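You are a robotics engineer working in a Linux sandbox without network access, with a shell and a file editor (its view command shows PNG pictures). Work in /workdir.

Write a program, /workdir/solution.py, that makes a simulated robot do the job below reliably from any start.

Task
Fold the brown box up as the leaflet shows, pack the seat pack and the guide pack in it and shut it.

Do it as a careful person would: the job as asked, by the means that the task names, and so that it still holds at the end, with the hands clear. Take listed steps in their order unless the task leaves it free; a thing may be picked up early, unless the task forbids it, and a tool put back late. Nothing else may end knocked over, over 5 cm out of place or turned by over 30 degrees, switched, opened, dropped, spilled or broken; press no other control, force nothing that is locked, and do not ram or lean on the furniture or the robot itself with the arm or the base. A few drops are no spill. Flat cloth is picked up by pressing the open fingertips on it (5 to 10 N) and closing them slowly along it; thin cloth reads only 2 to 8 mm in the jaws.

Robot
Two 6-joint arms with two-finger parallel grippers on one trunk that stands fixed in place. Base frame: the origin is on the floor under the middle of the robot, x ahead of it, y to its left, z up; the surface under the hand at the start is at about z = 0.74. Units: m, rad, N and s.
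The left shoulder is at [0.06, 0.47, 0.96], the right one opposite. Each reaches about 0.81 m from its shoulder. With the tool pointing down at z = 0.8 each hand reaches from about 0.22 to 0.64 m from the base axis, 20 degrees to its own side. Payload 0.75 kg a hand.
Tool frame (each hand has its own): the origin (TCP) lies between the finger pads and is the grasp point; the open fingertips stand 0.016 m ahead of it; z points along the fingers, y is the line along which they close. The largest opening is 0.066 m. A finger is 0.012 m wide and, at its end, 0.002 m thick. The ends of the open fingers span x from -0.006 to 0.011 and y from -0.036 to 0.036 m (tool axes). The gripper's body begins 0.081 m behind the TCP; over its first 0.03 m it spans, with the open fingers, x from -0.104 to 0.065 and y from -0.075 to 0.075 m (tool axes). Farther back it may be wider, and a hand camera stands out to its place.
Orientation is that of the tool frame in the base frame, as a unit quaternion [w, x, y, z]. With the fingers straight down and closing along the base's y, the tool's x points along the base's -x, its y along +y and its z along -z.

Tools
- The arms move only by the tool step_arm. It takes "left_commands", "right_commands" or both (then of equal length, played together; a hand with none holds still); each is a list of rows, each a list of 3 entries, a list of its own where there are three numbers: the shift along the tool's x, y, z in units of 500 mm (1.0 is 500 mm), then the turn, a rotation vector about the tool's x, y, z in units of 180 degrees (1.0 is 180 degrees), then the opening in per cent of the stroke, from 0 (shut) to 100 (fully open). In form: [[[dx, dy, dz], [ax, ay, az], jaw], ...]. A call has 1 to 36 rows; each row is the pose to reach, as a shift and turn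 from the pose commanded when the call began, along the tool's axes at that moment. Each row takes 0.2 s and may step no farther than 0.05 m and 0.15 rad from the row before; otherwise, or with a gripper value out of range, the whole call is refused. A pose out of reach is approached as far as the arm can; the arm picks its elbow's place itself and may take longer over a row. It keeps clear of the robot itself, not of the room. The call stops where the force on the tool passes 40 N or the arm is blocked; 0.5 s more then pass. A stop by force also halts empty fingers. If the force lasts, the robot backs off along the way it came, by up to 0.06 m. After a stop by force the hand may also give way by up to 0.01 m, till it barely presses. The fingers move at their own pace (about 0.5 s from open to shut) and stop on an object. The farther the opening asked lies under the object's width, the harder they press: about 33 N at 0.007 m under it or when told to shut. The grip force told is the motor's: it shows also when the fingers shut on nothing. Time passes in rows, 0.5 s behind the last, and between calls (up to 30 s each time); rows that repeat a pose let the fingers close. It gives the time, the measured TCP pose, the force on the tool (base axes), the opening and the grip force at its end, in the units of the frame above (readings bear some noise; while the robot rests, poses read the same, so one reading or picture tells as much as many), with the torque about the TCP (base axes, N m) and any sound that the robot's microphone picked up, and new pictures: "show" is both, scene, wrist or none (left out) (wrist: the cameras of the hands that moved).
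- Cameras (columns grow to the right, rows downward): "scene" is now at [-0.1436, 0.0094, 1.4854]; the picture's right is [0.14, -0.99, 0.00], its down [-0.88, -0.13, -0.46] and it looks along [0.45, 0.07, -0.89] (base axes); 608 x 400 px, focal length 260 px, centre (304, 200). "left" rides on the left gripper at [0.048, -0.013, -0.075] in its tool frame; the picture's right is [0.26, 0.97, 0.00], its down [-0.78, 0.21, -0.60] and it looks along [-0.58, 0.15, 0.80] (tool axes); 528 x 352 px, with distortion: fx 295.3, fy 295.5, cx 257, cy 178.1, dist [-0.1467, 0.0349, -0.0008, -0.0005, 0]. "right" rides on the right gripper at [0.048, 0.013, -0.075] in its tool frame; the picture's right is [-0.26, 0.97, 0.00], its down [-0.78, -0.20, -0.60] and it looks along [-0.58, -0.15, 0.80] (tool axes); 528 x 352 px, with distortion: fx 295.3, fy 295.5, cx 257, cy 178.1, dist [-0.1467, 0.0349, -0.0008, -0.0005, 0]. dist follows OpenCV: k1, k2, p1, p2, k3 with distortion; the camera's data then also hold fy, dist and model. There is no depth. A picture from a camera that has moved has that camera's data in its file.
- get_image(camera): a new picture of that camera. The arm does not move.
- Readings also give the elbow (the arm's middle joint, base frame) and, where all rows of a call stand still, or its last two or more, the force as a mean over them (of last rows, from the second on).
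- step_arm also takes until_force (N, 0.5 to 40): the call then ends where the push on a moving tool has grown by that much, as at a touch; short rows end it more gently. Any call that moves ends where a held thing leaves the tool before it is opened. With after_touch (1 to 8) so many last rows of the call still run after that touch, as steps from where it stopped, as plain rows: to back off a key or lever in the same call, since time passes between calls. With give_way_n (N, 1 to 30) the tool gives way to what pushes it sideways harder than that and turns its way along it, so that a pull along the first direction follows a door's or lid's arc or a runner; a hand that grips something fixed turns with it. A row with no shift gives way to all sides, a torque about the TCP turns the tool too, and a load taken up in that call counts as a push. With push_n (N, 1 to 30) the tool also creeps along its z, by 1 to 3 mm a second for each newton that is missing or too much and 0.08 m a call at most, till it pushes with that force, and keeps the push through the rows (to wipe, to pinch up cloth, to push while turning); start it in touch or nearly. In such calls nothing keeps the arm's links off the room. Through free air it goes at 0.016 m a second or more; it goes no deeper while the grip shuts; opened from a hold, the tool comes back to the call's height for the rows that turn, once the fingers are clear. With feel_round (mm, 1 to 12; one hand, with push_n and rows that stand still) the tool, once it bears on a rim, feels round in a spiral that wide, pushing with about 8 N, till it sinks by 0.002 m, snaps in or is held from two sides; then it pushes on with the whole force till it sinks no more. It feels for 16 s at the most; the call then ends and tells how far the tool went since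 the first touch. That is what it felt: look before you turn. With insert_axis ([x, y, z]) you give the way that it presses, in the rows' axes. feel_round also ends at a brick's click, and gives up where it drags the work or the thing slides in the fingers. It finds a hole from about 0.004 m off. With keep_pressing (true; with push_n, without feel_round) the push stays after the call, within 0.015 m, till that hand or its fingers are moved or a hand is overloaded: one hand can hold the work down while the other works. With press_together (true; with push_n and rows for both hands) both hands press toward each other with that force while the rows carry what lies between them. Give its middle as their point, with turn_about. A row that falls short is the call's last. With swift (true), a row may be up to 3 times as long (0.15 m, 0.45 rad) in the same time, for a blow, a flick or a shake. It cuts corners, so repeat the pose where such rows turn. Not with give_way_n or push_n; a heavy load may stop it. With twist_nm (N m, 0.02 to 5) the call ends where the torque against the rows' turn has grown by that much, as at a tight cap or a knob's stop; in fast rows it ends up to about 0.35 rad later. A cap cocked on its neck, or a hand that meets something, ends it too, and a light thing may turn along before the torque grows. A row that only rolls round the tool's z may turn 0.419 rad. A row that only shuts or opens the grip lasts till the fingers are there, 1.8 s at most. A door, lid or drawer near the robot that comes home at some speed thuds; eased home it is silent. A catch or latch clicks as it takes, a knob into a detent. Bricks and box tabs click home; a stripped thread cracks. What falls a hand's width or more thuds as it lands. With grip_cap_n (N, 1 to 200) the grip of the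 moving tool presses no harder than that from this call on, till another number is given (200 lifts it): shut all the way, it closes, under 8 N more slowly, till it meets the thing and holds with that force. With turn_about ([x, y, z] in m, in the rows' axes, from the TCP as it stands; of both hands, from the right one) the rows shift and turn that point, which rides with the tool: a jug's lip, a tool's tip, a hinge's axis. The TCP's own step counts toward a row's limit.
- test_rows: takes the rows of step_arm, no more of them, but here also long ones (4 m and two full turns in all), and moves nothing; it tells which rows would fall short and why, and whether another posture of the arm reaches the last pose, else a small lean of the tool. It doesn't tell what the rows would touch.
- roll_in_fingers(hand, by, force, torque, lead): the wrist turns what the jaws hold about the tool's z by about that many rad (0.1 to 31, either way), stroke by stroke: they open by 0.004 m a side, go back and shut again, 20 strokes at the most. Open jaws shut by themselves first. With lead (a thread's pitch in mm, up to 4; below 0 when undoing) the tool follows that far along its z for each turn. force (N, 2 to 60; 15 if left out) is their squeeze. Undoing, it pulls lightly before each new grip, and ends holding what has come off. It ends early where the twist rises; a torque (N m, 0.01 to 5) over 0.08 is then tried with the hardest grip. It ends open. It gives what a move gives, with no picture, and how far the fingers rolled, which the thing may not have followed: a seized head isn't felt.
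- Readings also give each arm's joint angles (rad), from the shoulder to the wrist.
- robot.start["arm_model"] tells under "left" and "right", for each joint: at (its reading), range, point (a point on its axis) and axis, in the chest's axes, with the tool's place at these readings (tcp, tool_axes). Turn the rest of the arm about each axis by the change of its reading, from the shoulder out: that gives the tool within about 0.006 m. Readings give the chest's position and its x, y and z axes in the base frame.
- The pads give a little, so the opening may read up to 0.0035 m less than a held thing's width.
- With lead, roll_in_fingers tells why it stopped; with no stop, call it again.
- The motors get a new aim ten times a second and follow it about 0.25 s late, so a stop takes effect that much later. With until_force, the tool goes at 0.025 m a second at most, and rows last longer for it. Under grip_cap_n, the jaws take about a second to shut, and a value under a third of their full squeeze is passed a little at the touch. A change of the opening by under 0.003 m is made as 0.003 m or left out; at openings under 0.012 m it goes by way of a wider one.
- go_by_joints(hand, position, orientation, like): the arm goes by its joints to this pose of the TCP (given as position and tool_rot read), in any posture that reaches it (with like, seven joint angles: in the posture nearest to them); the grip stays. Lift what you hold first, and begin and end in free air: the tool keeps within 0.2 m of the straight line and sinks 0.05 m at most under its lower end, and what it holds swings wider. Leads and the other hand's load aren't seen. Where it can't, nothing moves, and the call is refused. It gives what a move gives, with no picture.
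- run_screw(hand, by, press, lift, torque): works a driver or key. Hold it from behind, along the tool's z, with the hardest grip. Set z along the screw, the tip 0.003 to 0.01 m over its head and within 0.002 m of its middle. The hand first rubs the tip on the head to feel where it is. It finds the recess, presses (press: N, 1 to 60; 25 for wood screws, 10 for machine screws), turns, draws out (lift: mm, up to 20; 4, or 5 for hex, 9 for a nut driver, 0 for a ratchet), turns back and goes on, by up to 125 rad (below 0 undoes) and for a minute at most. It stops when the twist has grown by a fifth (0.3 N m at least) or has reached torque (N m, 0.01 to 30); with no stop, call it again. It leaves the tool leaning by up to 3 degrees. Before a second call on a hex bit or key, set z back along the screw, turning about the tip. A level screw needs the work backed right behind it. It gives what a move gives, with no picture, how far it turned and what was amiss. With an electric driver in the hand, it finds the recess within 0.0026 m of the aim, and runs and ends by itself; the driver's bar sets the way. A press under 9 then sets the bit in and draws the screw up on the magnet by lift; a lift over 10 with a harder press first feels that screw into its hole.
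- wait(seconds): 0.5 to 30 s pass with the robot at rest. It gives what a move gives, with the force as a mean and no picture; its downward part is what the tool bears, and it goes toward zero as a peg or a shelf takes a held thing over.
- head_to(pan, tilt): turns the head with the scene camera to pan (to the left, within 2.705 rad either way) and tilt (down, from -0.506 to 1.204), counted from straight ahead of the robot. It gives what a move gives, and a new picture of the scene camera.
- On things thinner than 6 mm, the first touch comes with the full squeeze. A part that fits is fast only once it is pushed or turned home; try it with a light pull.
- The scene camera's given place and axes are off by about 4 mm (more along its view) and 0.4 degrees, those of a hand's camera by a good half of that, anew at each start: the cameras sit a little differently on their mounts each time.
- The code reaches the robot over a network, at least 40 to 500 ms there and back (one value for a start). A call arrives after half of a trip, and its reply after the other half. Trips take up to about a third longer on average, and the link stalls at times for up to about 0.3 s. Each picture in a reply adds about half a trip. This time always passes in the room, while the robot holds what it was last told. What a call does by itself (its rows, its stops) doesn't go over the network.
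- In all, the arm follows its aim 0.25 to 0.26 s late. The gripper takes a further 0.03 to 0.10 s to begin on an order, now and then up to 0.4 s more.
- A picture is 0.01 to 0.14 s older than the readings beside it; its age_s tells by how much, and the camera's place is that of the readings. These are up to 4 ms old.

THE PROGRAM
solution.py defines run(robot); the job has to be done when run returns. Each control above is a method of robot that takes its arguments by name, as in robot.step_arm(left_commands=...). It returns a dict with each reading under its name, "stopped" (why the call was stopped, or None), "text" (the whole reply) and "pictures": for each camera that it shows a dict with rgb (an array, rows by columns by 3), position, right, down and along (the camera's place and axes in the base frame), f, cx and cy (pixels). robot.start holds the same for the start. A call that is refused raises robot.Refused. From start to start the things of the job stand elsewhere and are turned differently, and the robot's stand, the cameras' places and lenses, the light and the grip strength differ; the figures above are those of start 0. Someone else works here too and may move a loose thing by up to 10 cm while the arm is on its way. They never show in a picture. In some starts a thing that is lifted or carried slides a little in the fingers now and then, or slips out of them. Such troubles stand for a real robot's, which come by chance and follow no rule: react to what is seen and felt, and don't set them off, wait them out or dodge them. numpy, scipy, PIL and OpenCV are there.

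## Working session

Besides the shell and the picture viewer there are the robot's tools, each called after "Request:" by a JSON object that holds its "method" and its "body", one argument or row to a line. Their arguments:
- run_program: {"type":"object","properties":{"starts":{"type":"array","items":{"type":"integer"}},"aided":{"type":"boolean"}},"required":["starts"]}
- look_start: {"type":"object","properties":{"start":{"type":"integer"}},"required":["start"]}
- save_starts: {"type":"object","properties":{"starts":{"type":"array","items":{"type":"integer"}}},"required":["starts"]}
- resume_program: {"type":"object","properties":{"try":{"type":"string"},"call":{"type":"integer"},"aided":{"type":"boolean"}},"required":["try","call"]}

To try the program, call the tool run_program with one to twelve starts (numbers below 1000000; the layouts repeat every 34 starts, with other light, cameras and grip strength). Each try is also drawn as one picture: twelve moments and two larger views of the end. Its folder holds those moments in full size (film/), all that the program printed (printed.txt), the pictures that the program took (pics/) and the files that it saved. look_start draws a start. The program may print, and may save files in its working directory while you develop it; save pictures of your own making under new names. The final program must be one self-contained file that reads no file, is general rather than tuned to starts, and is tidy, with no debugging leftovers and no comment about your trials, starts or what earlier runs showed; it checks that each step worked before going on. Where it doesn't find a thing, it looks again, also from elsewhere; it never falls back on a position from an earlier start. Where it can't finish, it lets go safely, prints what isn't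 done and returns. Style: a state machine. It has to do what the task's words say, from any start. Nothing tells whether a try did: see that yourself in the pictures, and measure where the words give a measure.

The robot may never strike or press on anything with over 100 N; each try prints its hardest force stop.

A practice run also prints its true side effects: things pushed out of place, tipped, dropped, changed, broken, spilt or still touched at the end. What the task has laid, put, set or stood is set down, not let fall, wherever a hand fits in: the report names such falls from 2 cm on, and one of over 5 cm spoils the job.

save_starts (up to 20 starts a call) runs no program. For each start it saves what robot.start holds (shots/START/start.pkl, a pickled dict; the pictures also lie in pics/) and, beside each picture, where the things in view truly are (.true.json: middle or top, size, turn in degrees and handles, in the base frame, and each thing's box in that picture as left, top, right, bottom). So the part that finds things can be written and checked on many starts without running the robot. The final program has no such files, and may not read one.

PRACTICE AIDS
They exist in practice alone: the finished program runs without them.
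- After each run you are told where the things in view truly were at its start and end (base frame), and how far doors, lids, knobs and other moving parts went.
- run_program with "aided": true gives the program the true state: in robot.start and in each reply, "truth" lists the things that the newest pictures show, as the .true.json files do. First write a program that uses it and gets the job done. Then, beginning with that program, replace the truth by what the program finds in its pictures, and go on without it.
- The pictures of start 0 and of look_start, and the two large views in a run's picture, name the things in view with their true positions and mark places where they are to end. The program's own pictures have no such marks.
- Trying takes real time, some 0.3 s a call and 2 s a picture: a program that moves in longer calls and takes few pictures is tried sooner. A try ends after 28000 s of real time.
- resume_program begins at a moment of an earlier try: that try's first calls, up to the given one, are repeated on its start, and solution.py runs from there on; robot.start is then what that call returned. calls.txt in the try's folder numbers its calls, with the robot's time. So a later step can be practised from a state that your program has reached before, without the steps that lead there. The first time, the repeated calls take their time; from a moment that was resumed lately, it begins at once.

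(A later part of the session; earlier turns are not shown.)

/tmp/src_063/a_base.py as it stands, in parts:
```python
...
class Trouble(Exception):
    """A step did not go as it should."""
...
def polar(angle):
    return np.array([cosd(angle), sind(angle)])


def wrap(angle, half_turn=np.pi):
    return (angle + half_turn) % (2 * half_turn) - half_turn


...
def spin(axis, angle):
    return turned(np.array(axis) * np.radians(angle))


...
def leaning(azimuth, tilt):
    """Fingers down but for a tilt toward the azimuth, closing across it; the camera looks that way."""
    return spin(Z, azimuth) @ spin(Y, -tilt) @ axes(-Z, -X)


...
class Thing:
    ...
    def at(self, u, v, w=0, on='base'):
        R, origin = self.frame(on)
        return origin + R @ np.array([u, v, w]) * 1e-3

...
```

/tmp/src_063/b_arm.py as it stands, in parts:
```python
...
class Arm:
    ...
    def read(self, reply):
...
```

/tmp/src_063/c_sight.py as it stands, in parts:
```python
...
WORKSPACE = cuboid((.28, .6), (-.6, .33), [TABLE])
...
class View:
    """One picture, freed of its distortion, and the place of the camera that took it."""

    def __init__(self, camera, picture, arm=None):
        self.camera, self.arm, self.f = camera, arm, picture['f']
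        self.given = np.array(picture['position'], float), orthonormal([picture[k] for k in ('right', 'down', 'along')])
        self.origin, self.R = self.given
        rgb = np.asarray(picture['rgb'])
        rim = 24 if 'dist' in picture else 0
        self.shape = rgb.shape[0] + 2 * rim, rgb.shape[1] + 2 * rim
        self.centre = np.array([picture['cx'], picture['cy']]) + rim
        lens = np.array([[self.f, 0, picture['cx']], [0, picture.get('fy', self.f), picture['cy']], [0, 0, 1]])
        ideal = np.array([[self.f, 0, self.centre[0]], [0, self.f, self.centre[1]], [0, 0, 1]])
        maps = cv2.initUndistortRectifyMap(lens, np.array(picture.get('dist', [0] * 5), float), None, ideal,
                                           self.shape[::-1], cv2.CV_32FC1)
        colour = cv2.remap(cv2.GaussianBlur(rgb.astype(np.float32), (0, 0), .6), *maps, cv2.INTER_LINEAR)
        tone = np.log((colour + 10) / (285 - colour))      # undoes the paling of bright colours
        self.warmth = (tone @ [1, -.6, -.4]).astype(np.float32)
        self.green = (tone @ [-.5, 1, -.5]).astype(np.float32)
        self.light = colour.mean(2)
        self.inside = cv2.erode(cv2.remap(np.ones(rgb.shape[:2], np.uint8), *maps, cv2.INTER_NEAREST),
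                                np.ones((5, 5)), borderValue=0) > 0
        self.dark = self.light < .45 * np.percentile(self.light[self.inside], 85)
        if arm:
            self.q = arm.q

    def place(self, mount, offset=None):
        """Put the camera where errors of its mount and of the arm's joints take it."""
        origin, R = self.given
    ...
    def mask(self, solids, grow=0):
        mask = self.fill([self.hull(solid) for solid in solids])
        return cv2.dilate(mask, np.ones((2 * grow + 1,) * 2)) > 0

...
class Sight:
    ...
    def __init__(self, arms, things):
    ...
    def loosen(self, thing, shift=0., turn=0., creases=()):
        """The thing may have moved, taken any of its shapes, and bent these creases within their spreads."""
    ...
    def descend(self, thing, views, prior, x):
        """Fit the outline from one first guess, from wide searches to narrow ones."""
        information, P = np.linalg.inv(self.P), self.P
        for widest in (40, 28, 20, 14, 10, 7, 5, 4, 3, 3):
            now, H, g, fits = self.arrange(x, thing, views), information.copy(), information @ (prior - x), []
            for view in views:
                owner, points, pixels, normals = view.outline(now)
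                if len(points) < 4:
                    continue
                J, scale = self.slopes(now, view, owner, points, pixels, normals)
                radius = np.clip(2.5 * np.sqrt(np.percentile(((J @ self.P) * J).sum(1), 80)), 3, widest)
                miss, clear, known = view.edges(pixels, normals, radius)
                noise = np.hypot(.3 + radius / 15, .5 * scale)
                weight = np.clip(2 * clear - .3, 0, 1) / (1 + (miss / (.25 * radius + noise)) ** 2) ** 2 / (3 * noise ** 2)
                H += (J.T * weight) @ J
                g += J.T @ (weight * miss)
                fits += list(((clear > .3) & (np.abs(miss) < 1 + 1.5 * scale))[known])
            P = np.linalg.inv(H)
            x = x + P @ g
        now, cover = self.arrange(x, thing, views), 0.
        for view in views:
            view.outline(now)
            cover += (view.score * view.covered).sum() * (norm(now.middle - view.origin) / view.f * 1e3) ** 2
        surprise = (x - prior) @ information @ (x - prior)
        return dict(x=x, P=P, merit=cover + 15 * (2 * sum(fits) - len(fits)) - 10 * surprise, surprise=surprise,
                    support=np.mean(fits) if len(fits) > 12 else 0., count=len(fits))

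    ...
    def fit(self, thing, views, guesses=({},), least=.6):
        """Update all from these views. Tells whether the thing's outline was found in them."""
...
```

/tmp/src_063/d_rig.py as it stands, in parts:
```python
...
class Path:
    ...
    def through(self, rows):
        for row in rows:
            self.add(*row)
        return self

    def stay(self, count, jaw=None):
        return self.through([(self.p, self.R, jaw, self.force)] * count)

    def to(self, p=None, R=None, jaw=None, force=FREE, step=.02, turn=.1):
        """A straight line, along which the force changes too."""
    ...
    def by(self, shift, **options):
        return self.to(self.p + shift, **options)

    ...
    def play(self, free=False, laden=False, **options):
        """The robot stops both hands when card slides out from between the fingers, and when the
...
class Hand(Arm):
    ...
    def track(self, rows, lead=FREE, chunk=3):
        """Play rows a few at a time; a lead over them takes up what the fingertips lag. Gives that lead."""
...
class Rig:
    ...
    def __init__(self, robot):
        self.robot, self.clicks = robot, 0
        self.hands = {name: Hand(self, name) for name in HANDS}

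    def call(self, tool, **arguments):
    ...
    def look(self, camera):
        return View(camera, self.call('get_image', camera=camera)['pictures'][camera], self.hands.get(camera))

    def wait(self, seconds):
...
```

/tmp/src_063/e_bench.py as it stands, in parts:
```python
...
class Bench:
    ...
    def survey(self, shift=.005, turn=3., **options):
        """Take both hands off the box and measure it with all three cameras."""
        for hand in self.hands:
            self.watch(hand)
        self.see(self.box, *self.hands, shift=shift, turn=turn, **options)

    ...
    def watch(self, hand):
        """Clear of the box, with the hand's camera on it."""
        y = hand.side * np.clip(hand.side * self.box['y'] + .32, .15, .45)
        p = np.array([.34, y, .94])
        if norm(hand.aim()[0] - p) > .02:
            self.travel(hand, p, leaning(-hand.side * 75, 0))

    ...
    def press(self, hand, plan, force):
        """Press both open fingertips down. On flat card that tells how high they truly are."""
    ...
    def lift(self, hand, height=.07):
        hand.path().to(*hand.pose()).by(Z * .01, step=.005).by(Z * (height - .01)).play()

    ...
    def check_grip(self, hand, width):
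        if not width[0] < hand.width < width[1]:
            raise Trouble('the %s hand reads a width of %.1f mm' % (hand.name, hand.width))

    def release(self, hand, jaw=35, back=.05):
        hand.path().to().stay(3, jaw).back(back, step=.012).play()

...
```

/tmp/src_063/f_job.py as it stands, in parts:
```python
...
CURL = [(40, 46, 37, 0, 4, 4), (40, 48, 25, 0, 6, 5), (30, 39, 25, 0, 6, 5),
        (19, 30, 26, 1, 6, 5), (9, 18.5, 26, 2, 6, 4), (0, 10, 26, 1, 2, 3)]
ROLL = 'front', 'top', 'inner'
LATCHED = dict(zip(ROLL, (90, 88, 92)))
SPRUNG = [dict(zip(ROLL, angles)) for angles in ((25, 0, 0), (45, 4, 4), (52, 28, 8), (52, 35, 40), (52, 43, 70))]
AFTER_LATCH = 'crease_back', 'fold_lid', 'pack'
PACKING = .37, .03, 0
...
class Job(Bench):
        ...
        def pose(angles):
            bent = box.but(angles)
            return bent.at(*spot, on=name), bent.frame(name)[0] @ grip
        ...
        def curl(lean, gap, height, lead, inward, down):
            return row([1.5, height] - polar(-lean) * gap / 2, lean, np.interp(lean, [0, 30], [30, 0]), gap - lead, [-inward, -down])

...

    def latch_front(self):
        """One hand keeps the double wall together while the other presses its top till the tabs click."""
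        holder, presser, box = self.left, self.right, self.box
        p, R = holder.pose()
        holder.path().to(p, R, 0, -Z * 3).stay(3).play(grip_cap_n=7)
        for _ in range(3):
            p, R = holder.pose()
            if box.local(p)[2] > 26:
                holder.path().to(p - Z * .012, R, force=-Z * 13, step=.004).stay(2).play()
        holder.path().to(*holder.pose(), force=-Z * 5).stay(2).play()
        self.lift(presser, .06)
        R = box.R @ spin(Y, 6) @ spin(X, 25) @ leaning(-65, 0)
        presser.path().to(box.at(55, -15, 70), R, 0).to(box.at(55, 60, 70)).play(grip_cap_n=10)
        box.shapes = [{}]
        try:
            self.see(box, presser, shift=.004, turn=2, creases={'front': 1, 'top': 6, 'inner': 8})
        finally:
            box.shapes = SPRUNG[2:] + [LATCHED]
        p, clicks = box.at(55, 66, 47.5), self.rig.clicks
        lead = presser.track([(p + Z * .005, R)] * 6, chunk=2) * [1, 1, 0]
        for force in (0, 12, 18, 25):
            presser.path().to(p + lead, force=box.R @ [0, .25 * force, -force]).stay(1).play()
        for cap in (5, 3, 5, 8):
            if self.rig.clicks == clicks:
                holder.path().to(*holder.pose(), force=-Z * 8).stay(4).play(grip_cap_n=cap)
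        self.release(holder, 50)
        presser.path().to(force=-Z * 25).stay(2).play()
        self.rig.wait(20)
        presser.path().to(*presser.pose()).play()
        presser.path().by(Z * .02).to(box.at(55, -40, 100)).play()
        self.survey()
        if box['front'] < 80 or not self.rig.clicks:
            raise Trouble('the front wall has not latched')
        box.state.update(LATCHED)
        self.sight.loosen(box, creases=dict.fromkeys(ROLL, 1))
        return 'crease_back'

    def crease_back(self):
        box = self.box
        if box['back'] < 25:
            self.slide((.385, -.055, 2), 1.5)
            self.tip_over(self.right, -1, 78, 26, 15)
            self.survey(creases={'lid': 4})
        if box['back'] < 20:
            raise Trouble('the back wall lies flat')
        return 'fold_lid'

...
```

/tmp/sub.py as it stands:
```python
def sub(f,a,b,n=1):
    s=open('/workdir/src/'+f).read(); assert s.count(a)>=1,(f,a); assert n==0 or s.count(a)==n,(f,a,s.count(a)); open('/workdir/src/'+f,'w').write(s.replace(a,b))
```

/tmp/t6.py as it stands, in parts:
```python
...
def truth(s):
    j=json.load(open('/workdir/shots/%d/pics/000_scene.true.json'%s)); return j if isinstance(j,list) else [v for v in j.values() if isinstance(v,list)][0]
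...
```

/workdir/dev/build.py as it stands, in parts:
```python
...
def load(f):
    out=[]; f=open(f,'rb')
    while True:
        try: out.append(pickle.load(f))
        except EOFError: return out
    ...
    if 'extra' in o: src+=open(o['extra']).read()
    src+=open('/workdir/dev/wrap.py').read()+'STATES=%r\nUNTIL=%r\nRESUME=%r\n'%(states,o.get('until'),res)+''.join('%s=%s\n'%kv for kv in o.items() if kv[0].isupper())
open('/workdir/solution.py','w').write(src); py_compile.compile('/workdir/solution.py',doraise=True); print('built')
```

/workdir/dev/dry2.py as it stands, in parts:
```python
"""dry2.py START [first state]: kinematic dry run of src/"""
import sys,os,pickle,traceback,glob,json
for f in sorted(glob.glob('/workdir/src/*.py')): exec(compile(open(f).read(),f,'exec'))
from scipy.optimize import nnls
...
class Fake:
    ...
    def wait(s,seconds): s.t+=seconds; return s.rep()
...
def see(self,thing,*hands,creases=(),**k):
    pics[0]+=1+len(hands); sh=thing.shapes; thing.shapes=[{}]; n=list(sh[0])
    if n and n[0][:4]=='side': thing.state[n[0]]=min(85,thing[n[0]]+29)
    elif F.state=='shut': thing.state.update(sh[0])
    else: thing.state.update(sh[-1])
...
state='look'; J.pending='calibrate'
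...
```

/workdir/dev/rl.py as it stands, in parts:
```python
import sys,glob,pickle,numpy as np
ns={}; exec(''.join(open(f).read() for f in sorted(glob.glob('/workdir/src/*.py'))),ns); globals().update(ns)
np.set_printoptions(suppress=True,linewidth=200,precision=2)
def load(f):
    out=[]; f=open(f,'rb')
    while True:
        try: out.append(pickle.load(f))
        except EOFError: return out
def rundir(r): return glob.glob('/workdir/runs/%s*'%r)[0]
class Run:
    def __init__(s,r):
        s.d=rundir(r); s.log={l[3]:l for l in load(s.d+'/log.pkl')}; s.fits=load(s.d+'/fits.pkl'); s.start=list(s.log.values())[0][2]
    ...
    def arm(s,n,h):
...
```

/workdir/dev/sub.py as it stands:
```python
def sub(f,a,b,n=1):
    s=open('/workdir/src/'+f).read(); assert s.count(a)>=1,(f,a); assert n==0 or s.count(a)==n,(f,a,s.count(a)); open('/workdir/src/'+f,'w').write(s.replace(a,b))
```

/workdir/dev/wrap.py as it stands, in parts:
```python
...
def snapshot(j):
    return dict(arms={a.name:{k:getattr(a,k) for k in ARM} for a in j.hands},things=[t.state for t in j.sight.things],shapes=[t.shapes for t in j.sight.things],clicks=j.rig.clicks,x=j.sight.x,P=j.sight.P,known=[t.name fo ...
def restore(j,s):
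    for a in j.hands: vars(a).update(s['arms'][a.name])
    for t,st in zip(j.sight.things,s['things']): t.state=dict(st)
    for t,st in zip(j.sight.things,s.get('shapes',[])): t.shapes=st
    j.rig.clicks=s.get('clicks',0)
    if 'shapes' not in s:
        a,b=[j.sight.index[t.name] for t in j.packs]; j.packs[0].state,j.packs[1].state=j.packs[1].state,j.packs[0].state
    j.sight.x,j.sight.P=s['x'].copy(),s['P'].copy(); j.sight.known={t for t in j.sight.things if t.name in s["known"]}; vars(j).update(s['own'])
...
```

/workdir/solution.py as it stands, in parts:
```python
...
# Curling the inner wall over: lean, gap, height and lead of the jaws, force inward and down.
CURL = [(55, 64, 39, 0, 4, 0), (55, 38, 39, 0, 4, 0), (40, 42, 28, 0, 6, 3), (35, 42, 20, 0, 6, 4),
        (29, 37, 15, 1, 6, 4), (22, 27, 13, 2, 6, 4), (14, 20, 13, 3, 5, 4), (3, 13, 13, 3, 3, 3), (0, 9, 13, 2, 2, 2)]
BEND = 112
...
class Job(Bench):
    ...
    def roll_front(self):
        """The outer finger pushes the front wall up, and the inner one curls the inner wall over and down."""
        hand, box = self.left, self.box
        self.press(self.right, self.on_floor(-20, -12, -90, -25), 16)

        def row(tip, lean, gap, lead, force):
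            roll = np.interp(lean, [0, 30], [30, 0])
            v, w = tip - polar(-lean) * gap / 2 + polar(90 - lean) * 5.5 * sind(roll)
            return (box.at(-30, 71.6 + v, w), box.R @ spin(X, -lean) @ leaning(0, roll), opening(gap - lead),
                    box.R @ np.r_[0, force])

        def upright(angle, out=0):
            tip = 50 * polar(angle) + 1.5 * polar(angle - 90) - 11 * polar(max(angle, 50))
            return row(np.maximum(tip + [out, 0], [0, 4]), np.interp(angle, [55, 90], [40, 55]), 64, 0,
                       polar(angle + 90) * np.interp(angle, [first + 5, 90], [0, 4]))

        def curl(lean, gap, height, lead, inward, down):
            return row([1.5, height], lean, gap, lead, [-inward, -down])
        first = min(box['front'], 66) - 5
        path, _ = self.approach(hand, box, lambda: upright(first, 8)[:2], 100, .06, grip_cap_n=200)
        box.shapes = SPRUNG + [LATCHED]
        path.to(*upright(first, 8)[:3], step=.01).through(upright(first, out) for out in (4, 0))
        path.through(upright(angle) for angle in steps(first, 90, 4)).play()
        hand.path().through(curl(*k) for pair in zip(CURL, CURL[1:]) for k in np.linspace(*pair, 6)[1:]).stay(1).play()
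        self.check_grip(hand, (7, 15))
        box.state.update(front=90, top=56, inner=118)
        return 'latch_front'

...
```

```bash
cd /workdir && for s in 20 2 1; do echo == $s; awk '/^## .* roll_front/,/^## .* crease_back/' runs/066_start$s/out.txt | grep -E "^  m" | tail -n +4 | grep -vE "survey.watch|w[0-9.]*  $" | cut -c1-150; done; echo; awk '/^## 469/,/^## 494/' runs/066_start5/out.txt | grep -vE "survey.watch|w[0-9.]*  $" | tail -9| cut -c1-150
```

```text
== 20
  m 358 roll_front l[-28.9 52.4 68.5] e[1 -2 3] F[1 -3 2] w62.1 front 91 fe+ 90 fe- 90 
  m 360 roll_front l[-24.4 58.6 34.7] e[6 -10 19] F[-2 0 -2] w14.8 box[391 -50 1] top 25 inner 122 STOP stopped in row 29 (left hand): the force on th
  m 361 latch_front l[-24.7 58.5 34.6] e[-0 -0 -0] F[-1 -0 2] w14.6 top 24 inner 125 
  m 362 latch_front l[-23.6 58.4 31.7] e[1 -0 9] F[-0 -2 -7] w15.6 top 25 
  m 363 latch_front l[-23.2 58.1 28.1] e[0 -0 8] F[1 -2 -7] w16.1 top 29 side+ 86 
  m 364 latch_front l[-22.7 58.3 23.9] e[0 0 8] F[0 -2 -5] w16.1 top 34 
  m 365 latch_front l[-23.1 58.9 22.6] e[-0 1 -1] F[-2 3 1] w15.8 top 36 side- 87 
  m 370 latch_front r[55.1 67.6 53.0] e[0 2 1] F[-0 -0 -2] w0.0 box[390 -49 1]  
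  m 374 latch_front r[55.4 65.4 47.7] e[1 -1 0] F[-2 2 -11] w0.4 top 43 inner 123 
  m 375 latch_front r[55.3 65.4 47.0] e[1 -1 -1] F[-2 2 -17] w0.6 top 49 inner 121 
  m 376 latch_front l[-27.3 67.9 20.7] e[-0 1 -2] F[-2 2 -1] w11.0 top 61 inner 116 
  m 377 latch_front r[55.1 64.2 45.2] e[0 -2 -2] F[-3 1 -14] w0.6 top 71 inner 109 side+ 88 
  m 378 latch_front l[-28.2 68.5 19.2] e[-1 1 -1] F[-1 1 -2] w10.8 top 81 inner 100 side- 89 heard: click, click
  m 380 latch_front r[45.5 44.3 4.1] e[-9 -22 -43] F[-1 -1 1] w0.0 top 82 inner 96 
  m 383 latch_front r[54.1 -38.8 100.2] e[-1 1 0] F[-2 -3 5] w0.0 box[388 -49 2]  
== 2
  m 270 roll_front l[-28.6 53.4 65.6] e[1 -1 0] F[-2 2 5] w62.3 front 91 fe+ 90 fe- 90 
  m 272 roll_front l[-29.4 65.7 19.2] e[1 -3 3] F[-1 -1 2] w8.3 box[383 -47 2] top 58 inner 121 side+ 87 side- 87 
  m 274 latch_front l[-29.9 65.8 19.3] e[-0 0 -0] F[-1 1 -3] w8.1 top 59 
  m 283 latch_front r[57.1 66.8 47.4] e[1 -0 -0] F[-3 -0 -10] w0.0 top 60 inner 119 
  m 285 latch_front l[-29.7 68.5 18.9] e[-0 0 -0] F[-0 -0 -4] w8.3 top 61 
  m 286 latch_front r[56.5 66.8 46.9] e[0 -1 -1] F[-4 1 -15] w0.0 inner 118 
  m 287 latch_front l[-30.2 68.6 18.6] e[-0 0 -0] F[-0 -0 -5] w8.3 top 64 inner 115 
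  m 288 latch_front r[56.0 66.6 46.8] e[-0 -1 -1] F[-3 2 -16] w0.0 top 66 
  m 289 latch_front l[-30.7 68.7 18.3] e[-0 0 -0] F[-0 -0 -5] w8.3 box[381 -47 2] top 67 inner 113 
  m 291 latch_front l[-31.2 69.3 18.0] e[-0 0 -0] F[-0 -0 -2] w8.4 top 71 inner 110 
  m 292 latch_front r[55.3 66.9 46.1] e[-1 -1 -2] F[-3 2 -16] w0.0 top 72 
  m 293 latch_front l[-31.6 69.4 17.6] e[-0 0 -0] F[0 -0 -7] w8.4 top 74 inner 106 
  m 294 latch_front r[54.9 66.9 45.8] e[-1 -1 -2] F[-3 2 -16] w0.0 top 76 
  m 295 latch_front l[-32.2 69.7 16.9] e[-0 0 -0] F[-0 -0 -5] w8.5 box[379 -46 2] top 79 inner 101 
  m 297 latch_front r[53.1 66.4 44.1] e[-3 -1 -4] F[-2 1 -12] w0.6 box[382 -45 3]  heard: click, click STOP stopped in row 2 (right hand): the force o
  m 299 latch_front.release l[-54.8 68.7 62.1] e[-2 -2 0] F[-1 2 2] w33.5 top 81 inner 98 
  m 300 latch_front r[52.8 64.9 43.6] e[-3 -3 -4] F[-1 -3 -12] w0.6 top 83 
  m 302 latch_front r[51.5 61.2 40.7] e[-1 -2 -2] F[-0 1 0] w0.0 top 89 inner 90 side+ 89 side- 89 
== 1
  m 323 roll_front l[-29.0 53.5 66.2] e[1 -1 1] F[-0 -1 5] w62.1 front 90 fe+ 90 fe- 90 
  m 325 roll_front l[-28.2 64.3 23.3] e[2 -4 8] F[0 -3 -4] w9.0 box[382 -49 2] top 54 inner 122 side+ 87 side- 87 
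  m 328 latch_front.lift r[-19.1 -15.6 20.7] e[-1 -1 -3] F[4 4 -10] w65.6 top 56 
  m 336 latch_front r[55.3 68.1 48.5] e[-0 1 1] F[-1 2 -13] w0.0 top 59 inner 119 
  m 337 latch_front r[55.0 67.8 47.4] e[-0 1 -0] F[1 6 -20] w0.0 top 70 inner 111 
  m 338 latch_front l[-30.2 67.9 22.8] e[-1 1 -1] F[-1 1 -1] w9.3 top 79 inner 101 
  m 339 latch_front r[53.8 67.9 46.0] e[-2 1 -1] F[1 6 -19] w0.0 top 81 heard: click, click
  m 340 latch_front l[-30.6 68.1 21.6] e[-0 -0 -1] F[-1 2 -2] w9.6 top 84 inner 97 side- 89 
  m 341 latch_front.release l[-55.5 68.2 63.6] e[-1 -1 -3] F[-3 3 5] w33.6 top 85 inner 95 side+ 89 
  m 342 latch_front r[53.3 65.9 44.7] e[-2 -1 -3] F[3 1 -18] w0.0 top 90 inner 90 
  m 344 latch_front r[52.9 64.9 44.4] e[-0 1 1] F[3 4 -5] w0.0 top 92 inner 87 

  m 480 latch_front r[55.8 65.3 51.8] e[-0 -0 -1] F[-1 -3 2] w0.7  tilt 2 
  m 481 latch_front r[56.4 67.8 50.1] e[1 2 3] F[1 1 -2] w0.7  tilt 2 
  m 482 latch_front r[56.4 65.6 46.3] e[1 -0 -1] F[-3 -0 -10] w0.0 top 63 inner 116 side- 88 
  m 483 latch_front r[56.2 65.1 45.4] e[1 -1 -2] F[-3 1 -15] w0.0 top 73 inner 107 side+ 88 
  m 484 latch_front l[-26.4 70.5 21.6] e[-1 0 -1] F[-3 3 0] w10.1 top 81 inner 99 heard: click, click
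  m 485 latch_front.release l[-50.8 74.8 67.3] e[-0 1 2] F[-4 5 5] w33.3 box[383 -54 -2] top 83 
  m 486 latch_front r[46.1 44.2 5.6] e[-9 -22 -42] F[0 -0 -1] w0.0 top 85 inner 94 
 v 494 latch_front.survey brown slr ok 0.90/870 s11 moved[-1 0 -1] err[2.4 0.2 0.1] top 58/85 inner 131/94 side+ 85/89 side- 85/89 fe- 86/90 be+ 89/86
## 494 crease_back t 1148 real 1643  
```

```bash
cd /workdir && python3 - <<'E'
exec(open('/workdir/dev/sub.py').read())
sub('f_job.py','''CURL = [(55, 64, 39, 0, 4, 0), (55, 38, 39, 0, 4, 0), (40, 42, 28, 0, 6, 3), (35, 42, 20, 0, 6, 4),
''','''CURL = [(58, 64, 31, 0, 4, 0), (58, 52, 25, 0, 4, 2), (47, 46, 21, 0, 5, 3), (35, 42, 18, 0, 6, 4),
''')
sub('f_job.py',"- 11 * polar(max(angle, 50))","- np.interp(angle, [30, 70], [11, 19]) * polar(max(angle, 50))")
sub('f_job.py',"[55, 90], [40, 55]), 64, 0,","[55, 90], [40, 58]), 64, 0,")
sub('f_job.py','''        hand.path().through(curl(*k) for pair in zip(CURL, CURL[1:]) for k in np.linspace(*pair, 6)[1:]).stay(1).play()
        self.check_grip(hand, (7, 15))''','''        for part in (CURL[:4], CURL[3:]):
            path = hand.path().through(curl(*k) for pair in zip(part, part[1:]) for k in np.linspace(*pair, 6)[1:])
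            path.stay(1).play()
            if hand.pose()[0][2] - path.p[2] > .013:
                raise Trouble('the fingers do not get down the front wall')
        self.check_grip(hand, (7, 15))''')
s=open('/workdir/src/f_job.py').read()
a=s.index("    def latch_front(self):"); b=s.index("    def crease_back(self):")
s=s[:a]+'''    def latch_front(self):
        """One hand keeps the double wall together and draws it down, while the other presses
        on its top till the tabs click."""
        holder, presser, box = self.left, self.right, self.box
        holder.path().to(*holder.pose(), 0, -Z * 5).stay(3).play(grip_cap_n=7)
        self.lift(presser, .02)
        R = box.R @ spin(Y, 6) @ spin(X, 25) @ leaning(-65, 0)
        presser.path().to(box.at(55, -15, 70), R, 0).to(box.at(55, 60, 70)).play(grip_cap_n=10)
        box.shapes = [{}]
        try:
            self.see(box, presser, shift=.004, turn=2, creases={'front': 1, 'top': 6, 'inner': 8})
        finally:
            box.shapes = SPRUNG[1:] + [LATCHED]
        p, push, clicks = box.at(55, 66.5, 47.5), box.R @ [0, .25, -1], self.rig.clicks
        lead = presser.track([(p + Z * .005, R)] * 6, chunk=2) * [1, 1, 0]
        presser.path().to(p + lead).stay(1).play()
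        presser.path().to(force=push * 12).stay(3).to(force=push * 18).stay(3).play()
        for force in range(24, 32):
            if self.rig.clicks == clicks:
                presser.path().to(force=push * force).stay(1).play()
                holder.path().to(*holder.pose(), force=-Z * (force - 10)).stay(4).play(grip_cap_n=5)
        self.rig.wait(5)
        presser.path().to(force=push * 10).play()
        holder.path().to(*holder.pose()).play()
        self.release(holder, 50)
        presser.path().to(*presser.pose()).by(Z * .02, step=.007).to(box.at(55, -40, 100)).play()
        self.survey()
        if box['front'] < 80 or not self.rig.clicks:
            raise Trouble('the front wall has not latched')
        box.state.update(LATCHED)
        self.sight.loosen(box, creases=dict.fromkeys(ROLL, 1))
        return 'seat_front'

    def seat_front(self):
        """Press the wall's top flat, which takes the tabs to the bottom of their slots."""
        self.press(self.left, lambda: (self.box.at(0, 67, 45.5), self.box.R @ leaning(-90, -8)), 26)
        self.rig.wait(20)
        self.lift(self.left)
        self.watch(self.left)
        return 'crease_back'

'''+s[b:]
open('/workdir/src/f_job.py','w').write(s)
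sub('f_job.py',"AFTER_LATCH = 'crease_back',","AFTER_LATCH = 'seat_front', 'crease_back',")
E
python3 dev/dry2.py 0 -v until=fold_lid 2>&1 | tail -5 | cut -c1-200; python3 dev/ov.py 066_start4 158 | cut -c1-100
```

```text
0 roll_front 32s l room 0.46 q5 0.46 far 0.479; r room 0.53 q5 0.54 far 0.451; {}
0 latch_front 40s l room 0.44 q5 0.79 far 0.480; r room 0.21 q5 0.54 far 0.576; {'r.f/l.rail': (10, 139)}
0 seat_front 32s l room 0.21 q5 1.21 far 0.587; {}
0 crease_back 36s r room 0.25 q5 0.32 far 0.570; {}
time 650 calls 165 pics 117
158 0.5921450151057401 331 {'x': np.float64(0.387), 'y': np.float64(-0.191), 'z': np.float64(0.742),
```

View /tmp/a.png

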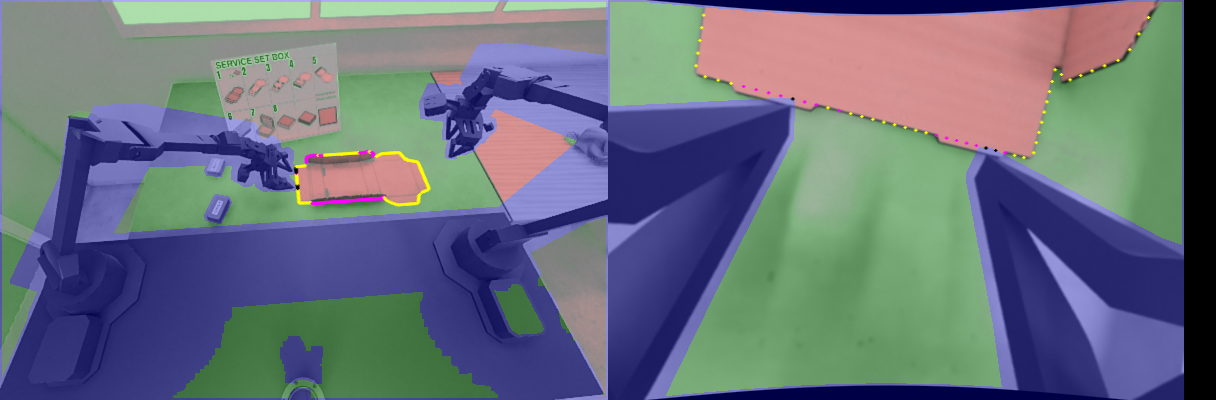

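```bash
cd /workdir && cat dev/ov.py | head -40; python3 - <<'E'
import sys; sys.path.insert(0,'/workdir/dev')
from rl import *
import cv2
r=Run('066_start4')
for n in (157,158):
    p=r.log[n][2]['pictures']
    if 'scene' in p:
        im=cv2.imdecode(p['scene']['rgb'],1)[...,::-1]; a=cv2.resize(im[135:225,280:440],None,fx=5,fy=5,interpolation=cv2.INTER_CUBIC)
        b=cv2.resize(cv2.imread('/tmp/a.png')[135:225,280:440],None,fx=5,fy=5,interpolation=cv2.INTER_NEAREST)
        cv2.imwrite('/tmp/b.png',np.hstack([a,b]))
        print(im[150:166,340]); print(im[194:210,340])
E
```

```text
"""ov.py RUN CALL...: redo the fits that ended at these calls and draw them"""
import sys
exec(open('/workdir/dev/rl.py').read())
from PIL import Image
def overlay(view,thing):
    s=view.score; base=np.dstack([view.light]*3)*.7; base[...,0]+=np.maximum(s,0)*70; base[...,1]+=np.maximum(-s,0)*50; base[...,2]+=(s==0)*70
    im=np.clip(base,0,255).astype(np.uint8).copy(); o,P,px,n=view.outline(thing)
    if len(P)>3:
        miss,clear,known=view.edges(px,n,3)
        for p,m,c,k in zip(px,miss,clear,known): cv2.circle(im,tuple(np.round(p*16).astype(int).tolist()),16,(255,255,0) if c>.3 and abs(m)<2 else (255,0,255) if k else (0,0,0),-1,cv2.LINE_AA,4)
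    return im
def sheet(ims,cols=3,out='/tmp/a.png',scale=1):
    H=max(i.shape[0] for i in ims); W=max(i.shape[1] for i in ims); ims=[np.pad(i,((0,H-i.shape[0]),(0,W-i.shape[1]),(0,0))) for i in ims]; ims+=[ims[0]*0]*(-len(ims)%cols)
    im=np.vstack([np.hstack(ims[i:i+cols]) for i in range(0,len(ims),cols)]); Image.fromarray(cv2.resize(im,None,fx=scale,fy=scale,interpolation=cv2.INTER_AREA)).save(out)
def setup(r,n):
    _,name,cams,guesses,snap,tb=[f for f in r.fits if f[0]==n][-1]
    arms={h:Arm(r.start,h) for h in HANDS}; last=[r.log[k][2] for k in sorted(r.log) if k<=n and 'left_position' in r.log[k][2]][-1]
    for h,a in arms.items(): vars(a).update(snap['arms'][h]); a.read(last)
    things=[Thing('brown box',blank_panels(),(1,0)),pack('seat pack',78,42,24,(-1,-2)),pack('guide pack',60,46,20,(1,1))]
    S=Sight(arms,things); S.x,S.P=snap['x'].copy(),snap['P'].copy(); S.known={t for t in things if t.name in snap['known']}
    for t,st in zip(things,snap['things']): t.state=dict(st)
    views=[]
    for i,c in enumerate(cams):
        p=dict(r.log[n-len(cams)+1+i][2]['pictures'][c]); p['rgb']=cv2.imdecode(p['rgb'],1); views.append(View(c,p,arms.get(c)))
    return S,[t for t in things if t.name==name][0],views,guesses,tb
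if __name__=='__main__':
    ims=[]
    for a in sys.argv[1:]:
        if not a.isdigit(): r=Run(a); continue
        S,t,views,guesses,tb=setup(r,int(a)); ok=S.fit(t,views,guesses,0); print(a,S.last['support'],S.last['count'],{k:round(v,3) for k,v in t.state.items() if abs(v)>.01})
        ims+=[overlay(v,t) for v in views]
    sheet(ims,2 if len(ims) in(2,4) else 3,scale=1 if len(ims)<5 else .8)
[[169 192 213]
 [168 192 213]
 [167 191 214]
 [166 194 224]
 [139 174 220]
 [ 93 136 195]
 [ 99 144 206]
 [ 89 134 195]
 [ 96 140 201]
 [ 80 123 182]
 [ 78 120 178]
 [ 80 122 178]
 [ 39  80 134]
 [122 162 218]
 [108 149 207]
 [119 159 218]]
[[148 184 243]
 [155 193 251]
 [112 152 206]
 [ 52  92 141]
 [ 54  93 137]
 [ 62  99 141]
 [ 62  98 135]
 [ 66  96 122]
 [ 60  84  91]
 [ 89 111 107]
 [ 83 104  98]
 [ 98 120 115]
 [ 94 117 114]
 [ 97 120 119]
 [124 148 152]
 [127 152 158]]
```

View /tmp/b.png

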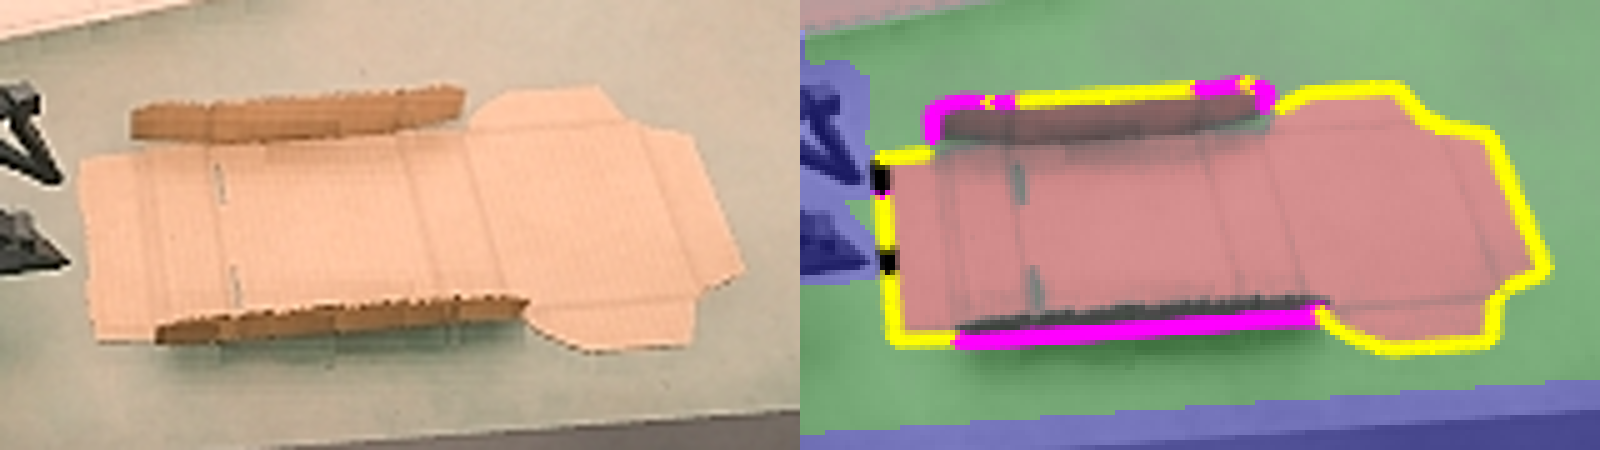

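```bash
cd /workdir && nproc && rm -rf /tmp/src_066 && cp -r src /tmp/src_066 && python3 - <<'E'
exec(open('/workdir/dev/sub.py').read())
sub('c_sight.py',"def __init__(self, camera, picture, arm=None):","def __init__(self, camera, picture, arm=None, balance=None):")
sub('c_sight.py','''        tone = np.log((colour + 10) / (285 - colour))      # undoes the paling of bright colours
        self.warmth = (tone @ [1, -.6, -.4]).astype(np.float32)
        self.green = (tone @ [-.5, 1, -.5]).astype(np.float32)
        self.light = colour.mean(2)
''','''        self.light = colour.mean(2)
''')
sub('c_sight.py','''        if arm:
            self.q = arm.q

''','''        self.balance = self.table_balance(colour) if balance is None else balance
        colour = np.minimum(colour * self.balance, 265)
        tone = np.log((colour + 10) / (285 - colour))      # undoes the paling of bright colours
        self.warmth = (tone @ [1, -.6, -.4]).astype(np.float32)
        self.green = (tone @ [-.5, 1, -.5]).astype(np.float32)
        if arm:
            self.q = arm.q

    def table_balance(self, colour):
        """The gains of red, green and blue that make the table grey in this camera."""
        seen = colour[self.inside & ~self.dark & self.mask([WORKSPACE])]
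        if len(seen) < 1000:
            return np.ones(3)
        green = seen[:, 1] / seen.sum(1)
        table = np.median(seen[green >= np.percentile(green, 60)], axis=0)
        return table.mean() / table

''')
sub('d_rig.py',"self.robot, self.clicks = robot, 0","self.robot, self.clicks, self.balances = robot, 0, {}")
sub('d_rig.py','''        return View(camera, self.call('get_image', camera=camera)['pictures'][camera], self.hands.get(camera))
''','''        picture = self.call('get_image', camera=camera)['pictures'][camera]
        view = View(camera, picture, self.hands.get(camera), self.balances.get(camera))
        self.balances[camera] = view.balance
        return view
''')
E
sed -i 's|views.append(View(c,p,arms.get(c)))|views.append(View(c,p,arms.get(c),balance(r,c)))|' dev/ov.py
python3 - <<'E'
s=open('/workdir/dev/ov.py').read()
s=s.replace("def setup(r,n):","""def balance(r,c):
    if os.environ.get('NOWB'): return np.ones(3)
    B=vars(r).setdefault('B',{})
    if c not in B:
        p=dict([l[2]['pictures'][c] for l in r.log.values() if l[0]=='get_image' and c in l[2]['pictures']][0]); p['rgb']=cv2.imdecode(p['rgb'],1); B[c]=View(c,p).balance
    return B[c]
def setup(r,n):""").replace("import sys\n","import sys,os\n",1)
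open('/workdir/dev/ov.py','w').write(s)
s=open('/workdir/dev/wrap.py').read()
s=s.replace("clicks=j.rig.clicks,","clicks=j.rig.clicks,balances=j.rig.balances,").replace("    j.rig.clicks=s.get('clicks',0)","    j.rig.clicks=s.get('clicks',0); j.rig.balances=dict(s.get('balances',{}))")
open('/workdir/dev/wrap.py','w').write(s)
E
cat > dev/reg.py <<'E'
"""reg.py OUT RUN...: redo all logged fits"""
import sys,os
os.environ['OMP_NUM_THREADS']=os.environ['OPENBLAS_NUM_THREADS']='1'
src=open('/workdir/dev/ov.py').read(); exec(src[:src.index("if __name__")])
cv2.setNumThreads(1)
from multiprocessing import Pool
def one(d):
    r=Run(d); out=[]; T={}; truth={}
    for n,l in r.log.items(): T.update({t['name']:t for t in l[2].get('truth',[])}); truth[n]=dict(T)
    for n in sorted({f[0] for f in r.fits}):
        if n<50: continue
        S,t,views,guesses,tb=setup(r,n)
        if os.environ.get('ONLY','') not in t.name: continue
        S.fit(t,views,guesses,0)
        if t.name!='brown box': q=truth[n].get(t.name); tb=dict(x=q['centre'][0],y=q['centre'][1],yaw=q['yaw'])
        out.append((d,n,t.name,''.join(v.camera[0] for v in views),S.last['support'],S.last['count'],S.last['surprise'],dict(t.state),tb))
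    return out,{c:balance(r,c) for c in ('scene','left','right')}
if __name__=='__main__':
    runs=[os.path.basename(d) for a in sys.argv[2:] for d in sorted(glob.glob('/workdir/runs/%s*'%a))]
    res=Pool().map(one,runs,1); pickle.dump(res,open(sys.argv[1],'wb'))
    for out,B in res:
        b=[o for o in out if o[2]=='brown box']; t=''
        if b:
            sup=np.array([o[4] for o in b]); E=np.array([[(o[7]['x']-o[8]['x'])*1e3,(o[7]['y']-o[8]['y'])*1e3,wrap(o[7]['yaw']-o[8]['yaw'],180)] for o in b]); E=np.abs(E-np.median(E,0))
            t='sup %s err %s'%(np.percentile(sup,[0,10,50]),np.percentile(E,80,axis=0))
        print(out[0][0],t,'seat',np.array(sorted(o[4] for o in out if o[2][0]=='s')[:3]),'guide',np.array(sorted(o[4] for o in out if o[2][0]=='g')[:3]))
E
time NOWB=1 python3 dev/reg.py /tmp/r0.pkl 066 2>&1 | tail -9; time python3 dev/reg.py /tmp/r1.pkl 066 2>&1 | tail -9
```

```text
2
066_start1 sup [0.7  0.9  0.96] err [0.86 0.51 0.26] seat [0.94 0.98 0.99] guide [0.34 0.96 0.96]
066_start2 sup [0.79 0.88 0.97] err [0.78 0.48 0.27] seat [0.99 1.   1.  ] guide [0.3  0.98 0.98]
066_start20 sup [0.69 0.88 0.96] err [1.67 0.79 0.28] seat [0.98 1.   1.  ] guide [0.   0.76 0.94]
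066_start23 sup [0.67 0.85 0.95] err [1.7  1.61 0.24] seat [0.94 0.98 0.98] guide [0.81 0.96 0.96]
066_start3 sup [0.46 0.85 0.95] err [1.23 0.82 0.36] seat [0.6  0.93 0.98] guide [0.13 0.92 0.96]
066_start4 sup [0.54 0.6  0.94] err [0.56 1.49 0.1 ] seat [1.] guide [0.96]
066_start5 sup [0.67 0.86 0.96] err [1.09 0.91 0.47] seat [0.98 0.99 1.  ] guide [0.42 0.96 0.97]
066_start6 sup [0.76 0.87 0.96] err [1.85 0.82 0.52] seat [0.98 1.   1.  ] guide [0.97 0.97 0.98]
066_start1 sup [0.7  0.88 0.95] err [0.64 0.56 0.24] seat [0.96 0.97 0.98] guide [0.43 0.96 0.99]
066_start2 sup [0.73 0.86 0.94] err [0.95 0.48 0.25] seat [0.97 1.   1.  ] guide [0.45 0.97 0.98]
066_start20 sup [0.62 0.88 0.97] err [2.24 1.   0.28] seat [0.98 1.   1.  ] guide [0.   0.76 0.96]
066_start23 sup [0.59 0.72 0.88] err [1.94 1.64 0.25] seat [0.94 0.98 0.98] guide [0.82 0.96 0.96]
066_start3 sup [0.21 0.8  0.92] err [0.92 0.9  0.36] seat [0.6  0.97 0.98] guide [0.33 0.92 0.98]
066_start4 sup [0.93 0.95 0.98] err [0.54 2.02 0.06] seat [1.] guide [0.92]
066_start5 sup [0.67 0.81 0.92] err [1.15 0.97 0.43] seat [0.96 0.99 1.  ] guide [0.72 0.96 0.99]
066_start6 sup [0.73 0.82 0.92] err [1.59 0.81 0.42] seat [1. 1. 1.] guide [0.97 0.97 1.  ]
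real	0m50.904s
user	1m37.148s
sys	0m2.010s

real	0m50.759s
user	1m37.619s
sys	0m0.607s
```

```bash
cd /workdir && python3 - <<'E'
import pickle,numpy as np
np.set_printoptions(precision=2,suppress=True)
a,b=[pickle.load(open('/tmp/r%d.pkl'%i,'rb')) for i in (0,1)]
for (o,_),(p,B) in zip(a,b):
    d=sorted(((y[4]-x[4],x[1],x[3],x[4]) for x,y in zip(o,p)))[:3]
    print(o[0][0],*B.values(),['%d %s %.2f%+.2f'%(n,c,s,e) for e,n,c,s in d])
E
```

```text
066_start1 [1.04 0.96 0.99] [1.04 0.95 1.01] [0.99 0.96 1.05] ['322 sl 0.98-0.08', '306 sl 0.98-0.06', '433 sl 0.92-0.05']
066_start2 [1.06 0.95 1.  ] [1.11 0.93 0.98] [1.1  0.94 0.98] ['341 sr 0.87-0.10', '350 slr 0.94-0.10', '253 sl 0.98-0.08']
066_start20 [1.06 0.96 0.98] [1.01 0.96 1.04] [1.02 0.97 1.01] ['430 slr 0.83-0.07', '421 sr 0.69-0.06', '369 sr 0.97-0.06']
066_start23 [1.09 0.95 0.98] [1.08 0.95 0.98] [1.06 0.95 1.  ] ['372 sr 0.90-0.21', '318 sl 0.86-0.17', '313 slr 0.94-0.16']
066_start3 [1.1  0.95 0.96] [1.08 0.93 0.99] [1.08 0.93 1.  ] ['515 sl 0.46-0.25', '416 sr 0.96-0.13', '455 slr 0.93-0.12']
066_start4 [0.91 0.99 1.13] [1.05 0.94 1.02] [1.   0.97 1.03] ['51 s 0.96-0.04', '55 sr 0.98-0.00', '59 s 0.99-0.00']
066_start5 [1.04 0.97 1.  ] [1.09 0.95 0.97] [1.11 0.95 0.96] ['388 sr 0.93-0.10', '247 sl 0.95-0.09', '536 slr 0.96-0.08']
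066_start6 [1.12 0.93 0.98] [1.12 0.94 0.96] [1.06 0.95 0.99] ['172 sr 0.94-0.14', '196 sr 0.96-0.13', '230 sl 0.98-0.11']
```

```bash
cd /workdir && python3 dev/ov.py 066_start23 372 >/dev/null; cp /tmp/a.png /tmp/a1.png; NOWB=1 python3 dev/ov.py 066_start23 372 > /dev/null; python3 - <<'E'
import cv2,numpy as np,sys
sys.path.insert(0,'/workdir/dev')
from rl import *
r=Run('066_start23'); raw=cv2.imdecode(r.log[372][2]['pictures']['right']['rgb'],1)[...,::-1]
a,b=cv2.imread('/tmp/a1.png'),cv2.imread('/tmp/a.png')
cv2.imwrite('/tmp/b.png',np.hstack([a[:,608:1184],b[:,608:1184],np.pad(raw,((24,24),(24,24),(0,0)))]))
E
```

```text
(no output)
```

View /tmp/b.png

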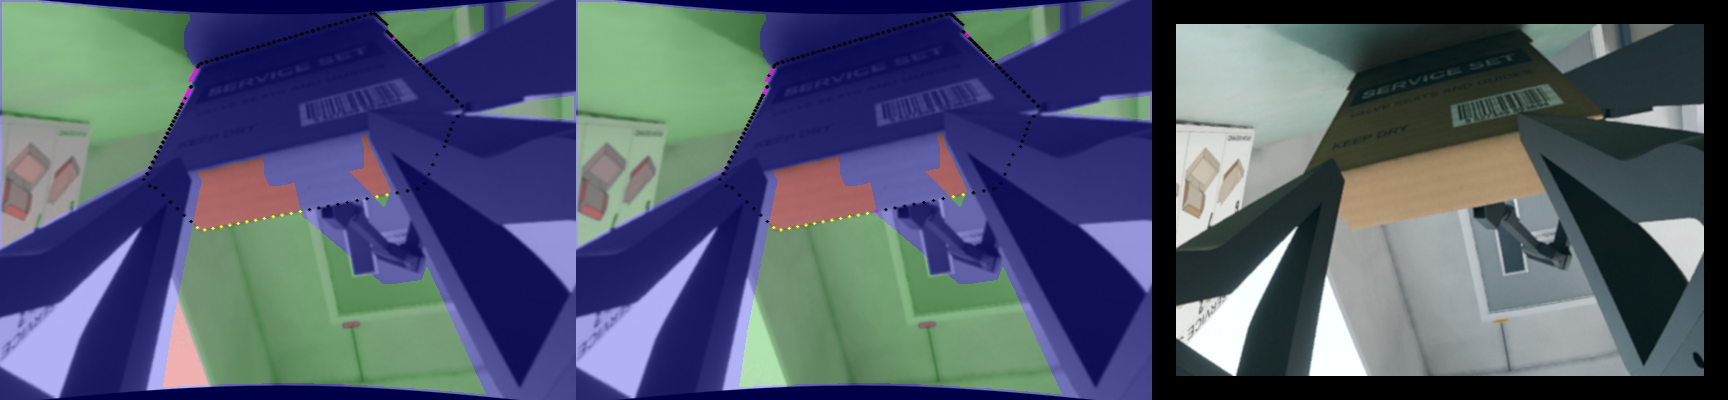

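```bash
cd /workdir && cp src/c_sight.py /tmp/c0.py && try() { cp /tmp/c0.py src/c_sight.py; python3 - "$@" <<'E'
import sys
exec(open('/workdir/dev/sub.py').read())
for a,b in zip(sys.argv[1::2],sys.argv[2::2]): sub('c_sight.py',a,b)
E
echo "== $*"; python3 dev/reg.py /tmp/r2.pkl 066 2>&1 | cut -c5-; }; try "table.mean() / table" "table.min() / table"; try "table.mean() / table" "table[0] / table * .92";  try "table.mean() / table" "table.min() / table" ".22, .55" ".22, .4"; cp /tmp/c0.py src/c_sight.py
```

```text
== table.mean() / table table.min() / table
start1 sup [0.72 0.89 0.95] err [0.63 0.55 0.23] seat [0.96 0.98 0.99] guide [0.33 0.96 0.98]
start2 sup [0.74 0.89 0.95] err [0.93 0.51 0.26] seat [0.99 1.   1.  ] guide [0.27 0.99 0.99]
start20 sup [0.63 0.89 0.97] err [2.3  0.96 0.28] seat [0.98 1.   1.  ] guide [0.   0.63 0.96]
start23 sup [0.61 0.76 0.9 ] err [1.9  1.63 0.27] seat [0.94 0.98 0.98] guide [0.81 0.96 0.96]
start3 sup [0.44 0.82 0.93] err [0.91 0.87 0.32] seat [0.6  0.97 0.98] guide [0.07 0.92 0.98]
start4 sup [0.93 0.95 0.98] err [0.46 2.04 0.08] seat [1.] guide [0.92]
start5 sup [0.69 0.82 0.93] err [1.12 0.94 0.46] seat [0.96 1.   1.  ] guide [0.45 0.96 0.97]
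start6 sup [0.73 0.83 0.93] err [1.69 0.83 0.44] seat [1. 1. 1.] guide [0.97 0.99 1.  ]
== table.mean() / table table[0] / table * .92
start1 sup [0.74 0.9  0.96] err [0.74 0.56 0.25] seat [0.96 0.98 1.  ] guide [0.18 0.96 0.96]
start2 sup [0.75 0.9  0.96] err [1.   0.51 0.27] seat [0.99 1.   1.  ] guide [0.15 0.96 0.96]
start20 sup [0.64 0.89 0.96] err [2.22 0.85 0.25] seat [0.98 1.   1.  ] guide [0.   0.43 0.92]
start23 sup [0.62 0.77 0.92] err [1.88 1.64 0.26] seat [0.94 0.98 0.98] guide [0.57 0.94 0.96]
start3 sup [0.45 0.84 0.93] err [0.92 0.88 0.31] seat [0.6  0.97 0.98] guide [0.   0.92 0.94]
start4 sup [0.9  0.96 0.98] err [0.49 1.89 0.08] seat [1.] guide [0.92]
start5 sup [0.67 0.83 0.94] err [1.04 0.95 0.46] seat [0.98 1.   1.  ] guide [0.29 0.96 0.97]
start6 sup [0.73 0.84 0.94] err [1.68 0.87 0.46] seat [1. 1. 1.] guide [0.97 0.97 0.98]
== table.mean() / table table.min() / table .22, .55 .22, .4
start1 sup [0.72 0.89 0.95] err [0.63 0.56 0.23] seat [0.89 0.99 1.  ] guide [0.33 0.96 0.98]
start2 sup [0.74 0.89 0.95] err [0.93 0.51 0.26] seat [0.99 1.   1.  ] guide [0.27 0.99 0.99]
start20 sup [0.63 0.89 0.97] err [2.3  0.96 0.28] seat [0.98 1.   1.  ] guide [0.   0.63 0.96]
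start23 sup [0.61 0.76 0.9 ] err [1.9  1.63 0.26] seat [0.94 0.97 0.98] guide [0.81 0.96 0.96]
start3 sup [0.44 0.85 0.94] err [0.98 0.91 0.34] seat [0.6  0.95 1.  ] guide [0.07 0.92 0.98]
start4 sup [0.93 0.95 0.98] err [0.46 2.04 0.08] seat [1.] guide [0.92]
start5 sup [0.69 0.82 0.93] err [1.12 0.94 0.46] seat [1. 1. 1.] guide [0.45 0.96 0.97]
start6 sup [0.73 0.83 0.93] err [1.69 0.83 0.44] seat [1. 1. 1.] guide [0.97 0.99 1.  ]
```

```bash
cd /workdir && python3 dev/ov.py 066_start23 318 | cut -c1-40; cp /tmp/a.png /tmp/a1.png; NOWB=1 python3 dev/ov.py 066_start23 318 | cut -c1-40; python3 - <<'E'
import cv2,numpy as np,sys
sys.path.insert(0,'/workdir/dev')
from rl import *
r=Run('066_start23'); raw=cv2.imdecode(r.log[317][2]['pictures']['scene']['rgb'],1)[...,::-1]
a,b=cv2.imread('/tmp/a1.png'),cv2.imread('/tmp/a.png')
cv2.imwrite('/tmp/b.png',np.hstack([cv2.resize(i[210:330,260:410],None,fx=3.5,fy=3.5,interpolation=cv2.INTER_CUBIC) for i in (a,b,raw)]))
E
```

```text
318 0.6929347826086957 368 {'x': np.floa
318 0.8582677165354331 381 {'x': np.floa
```

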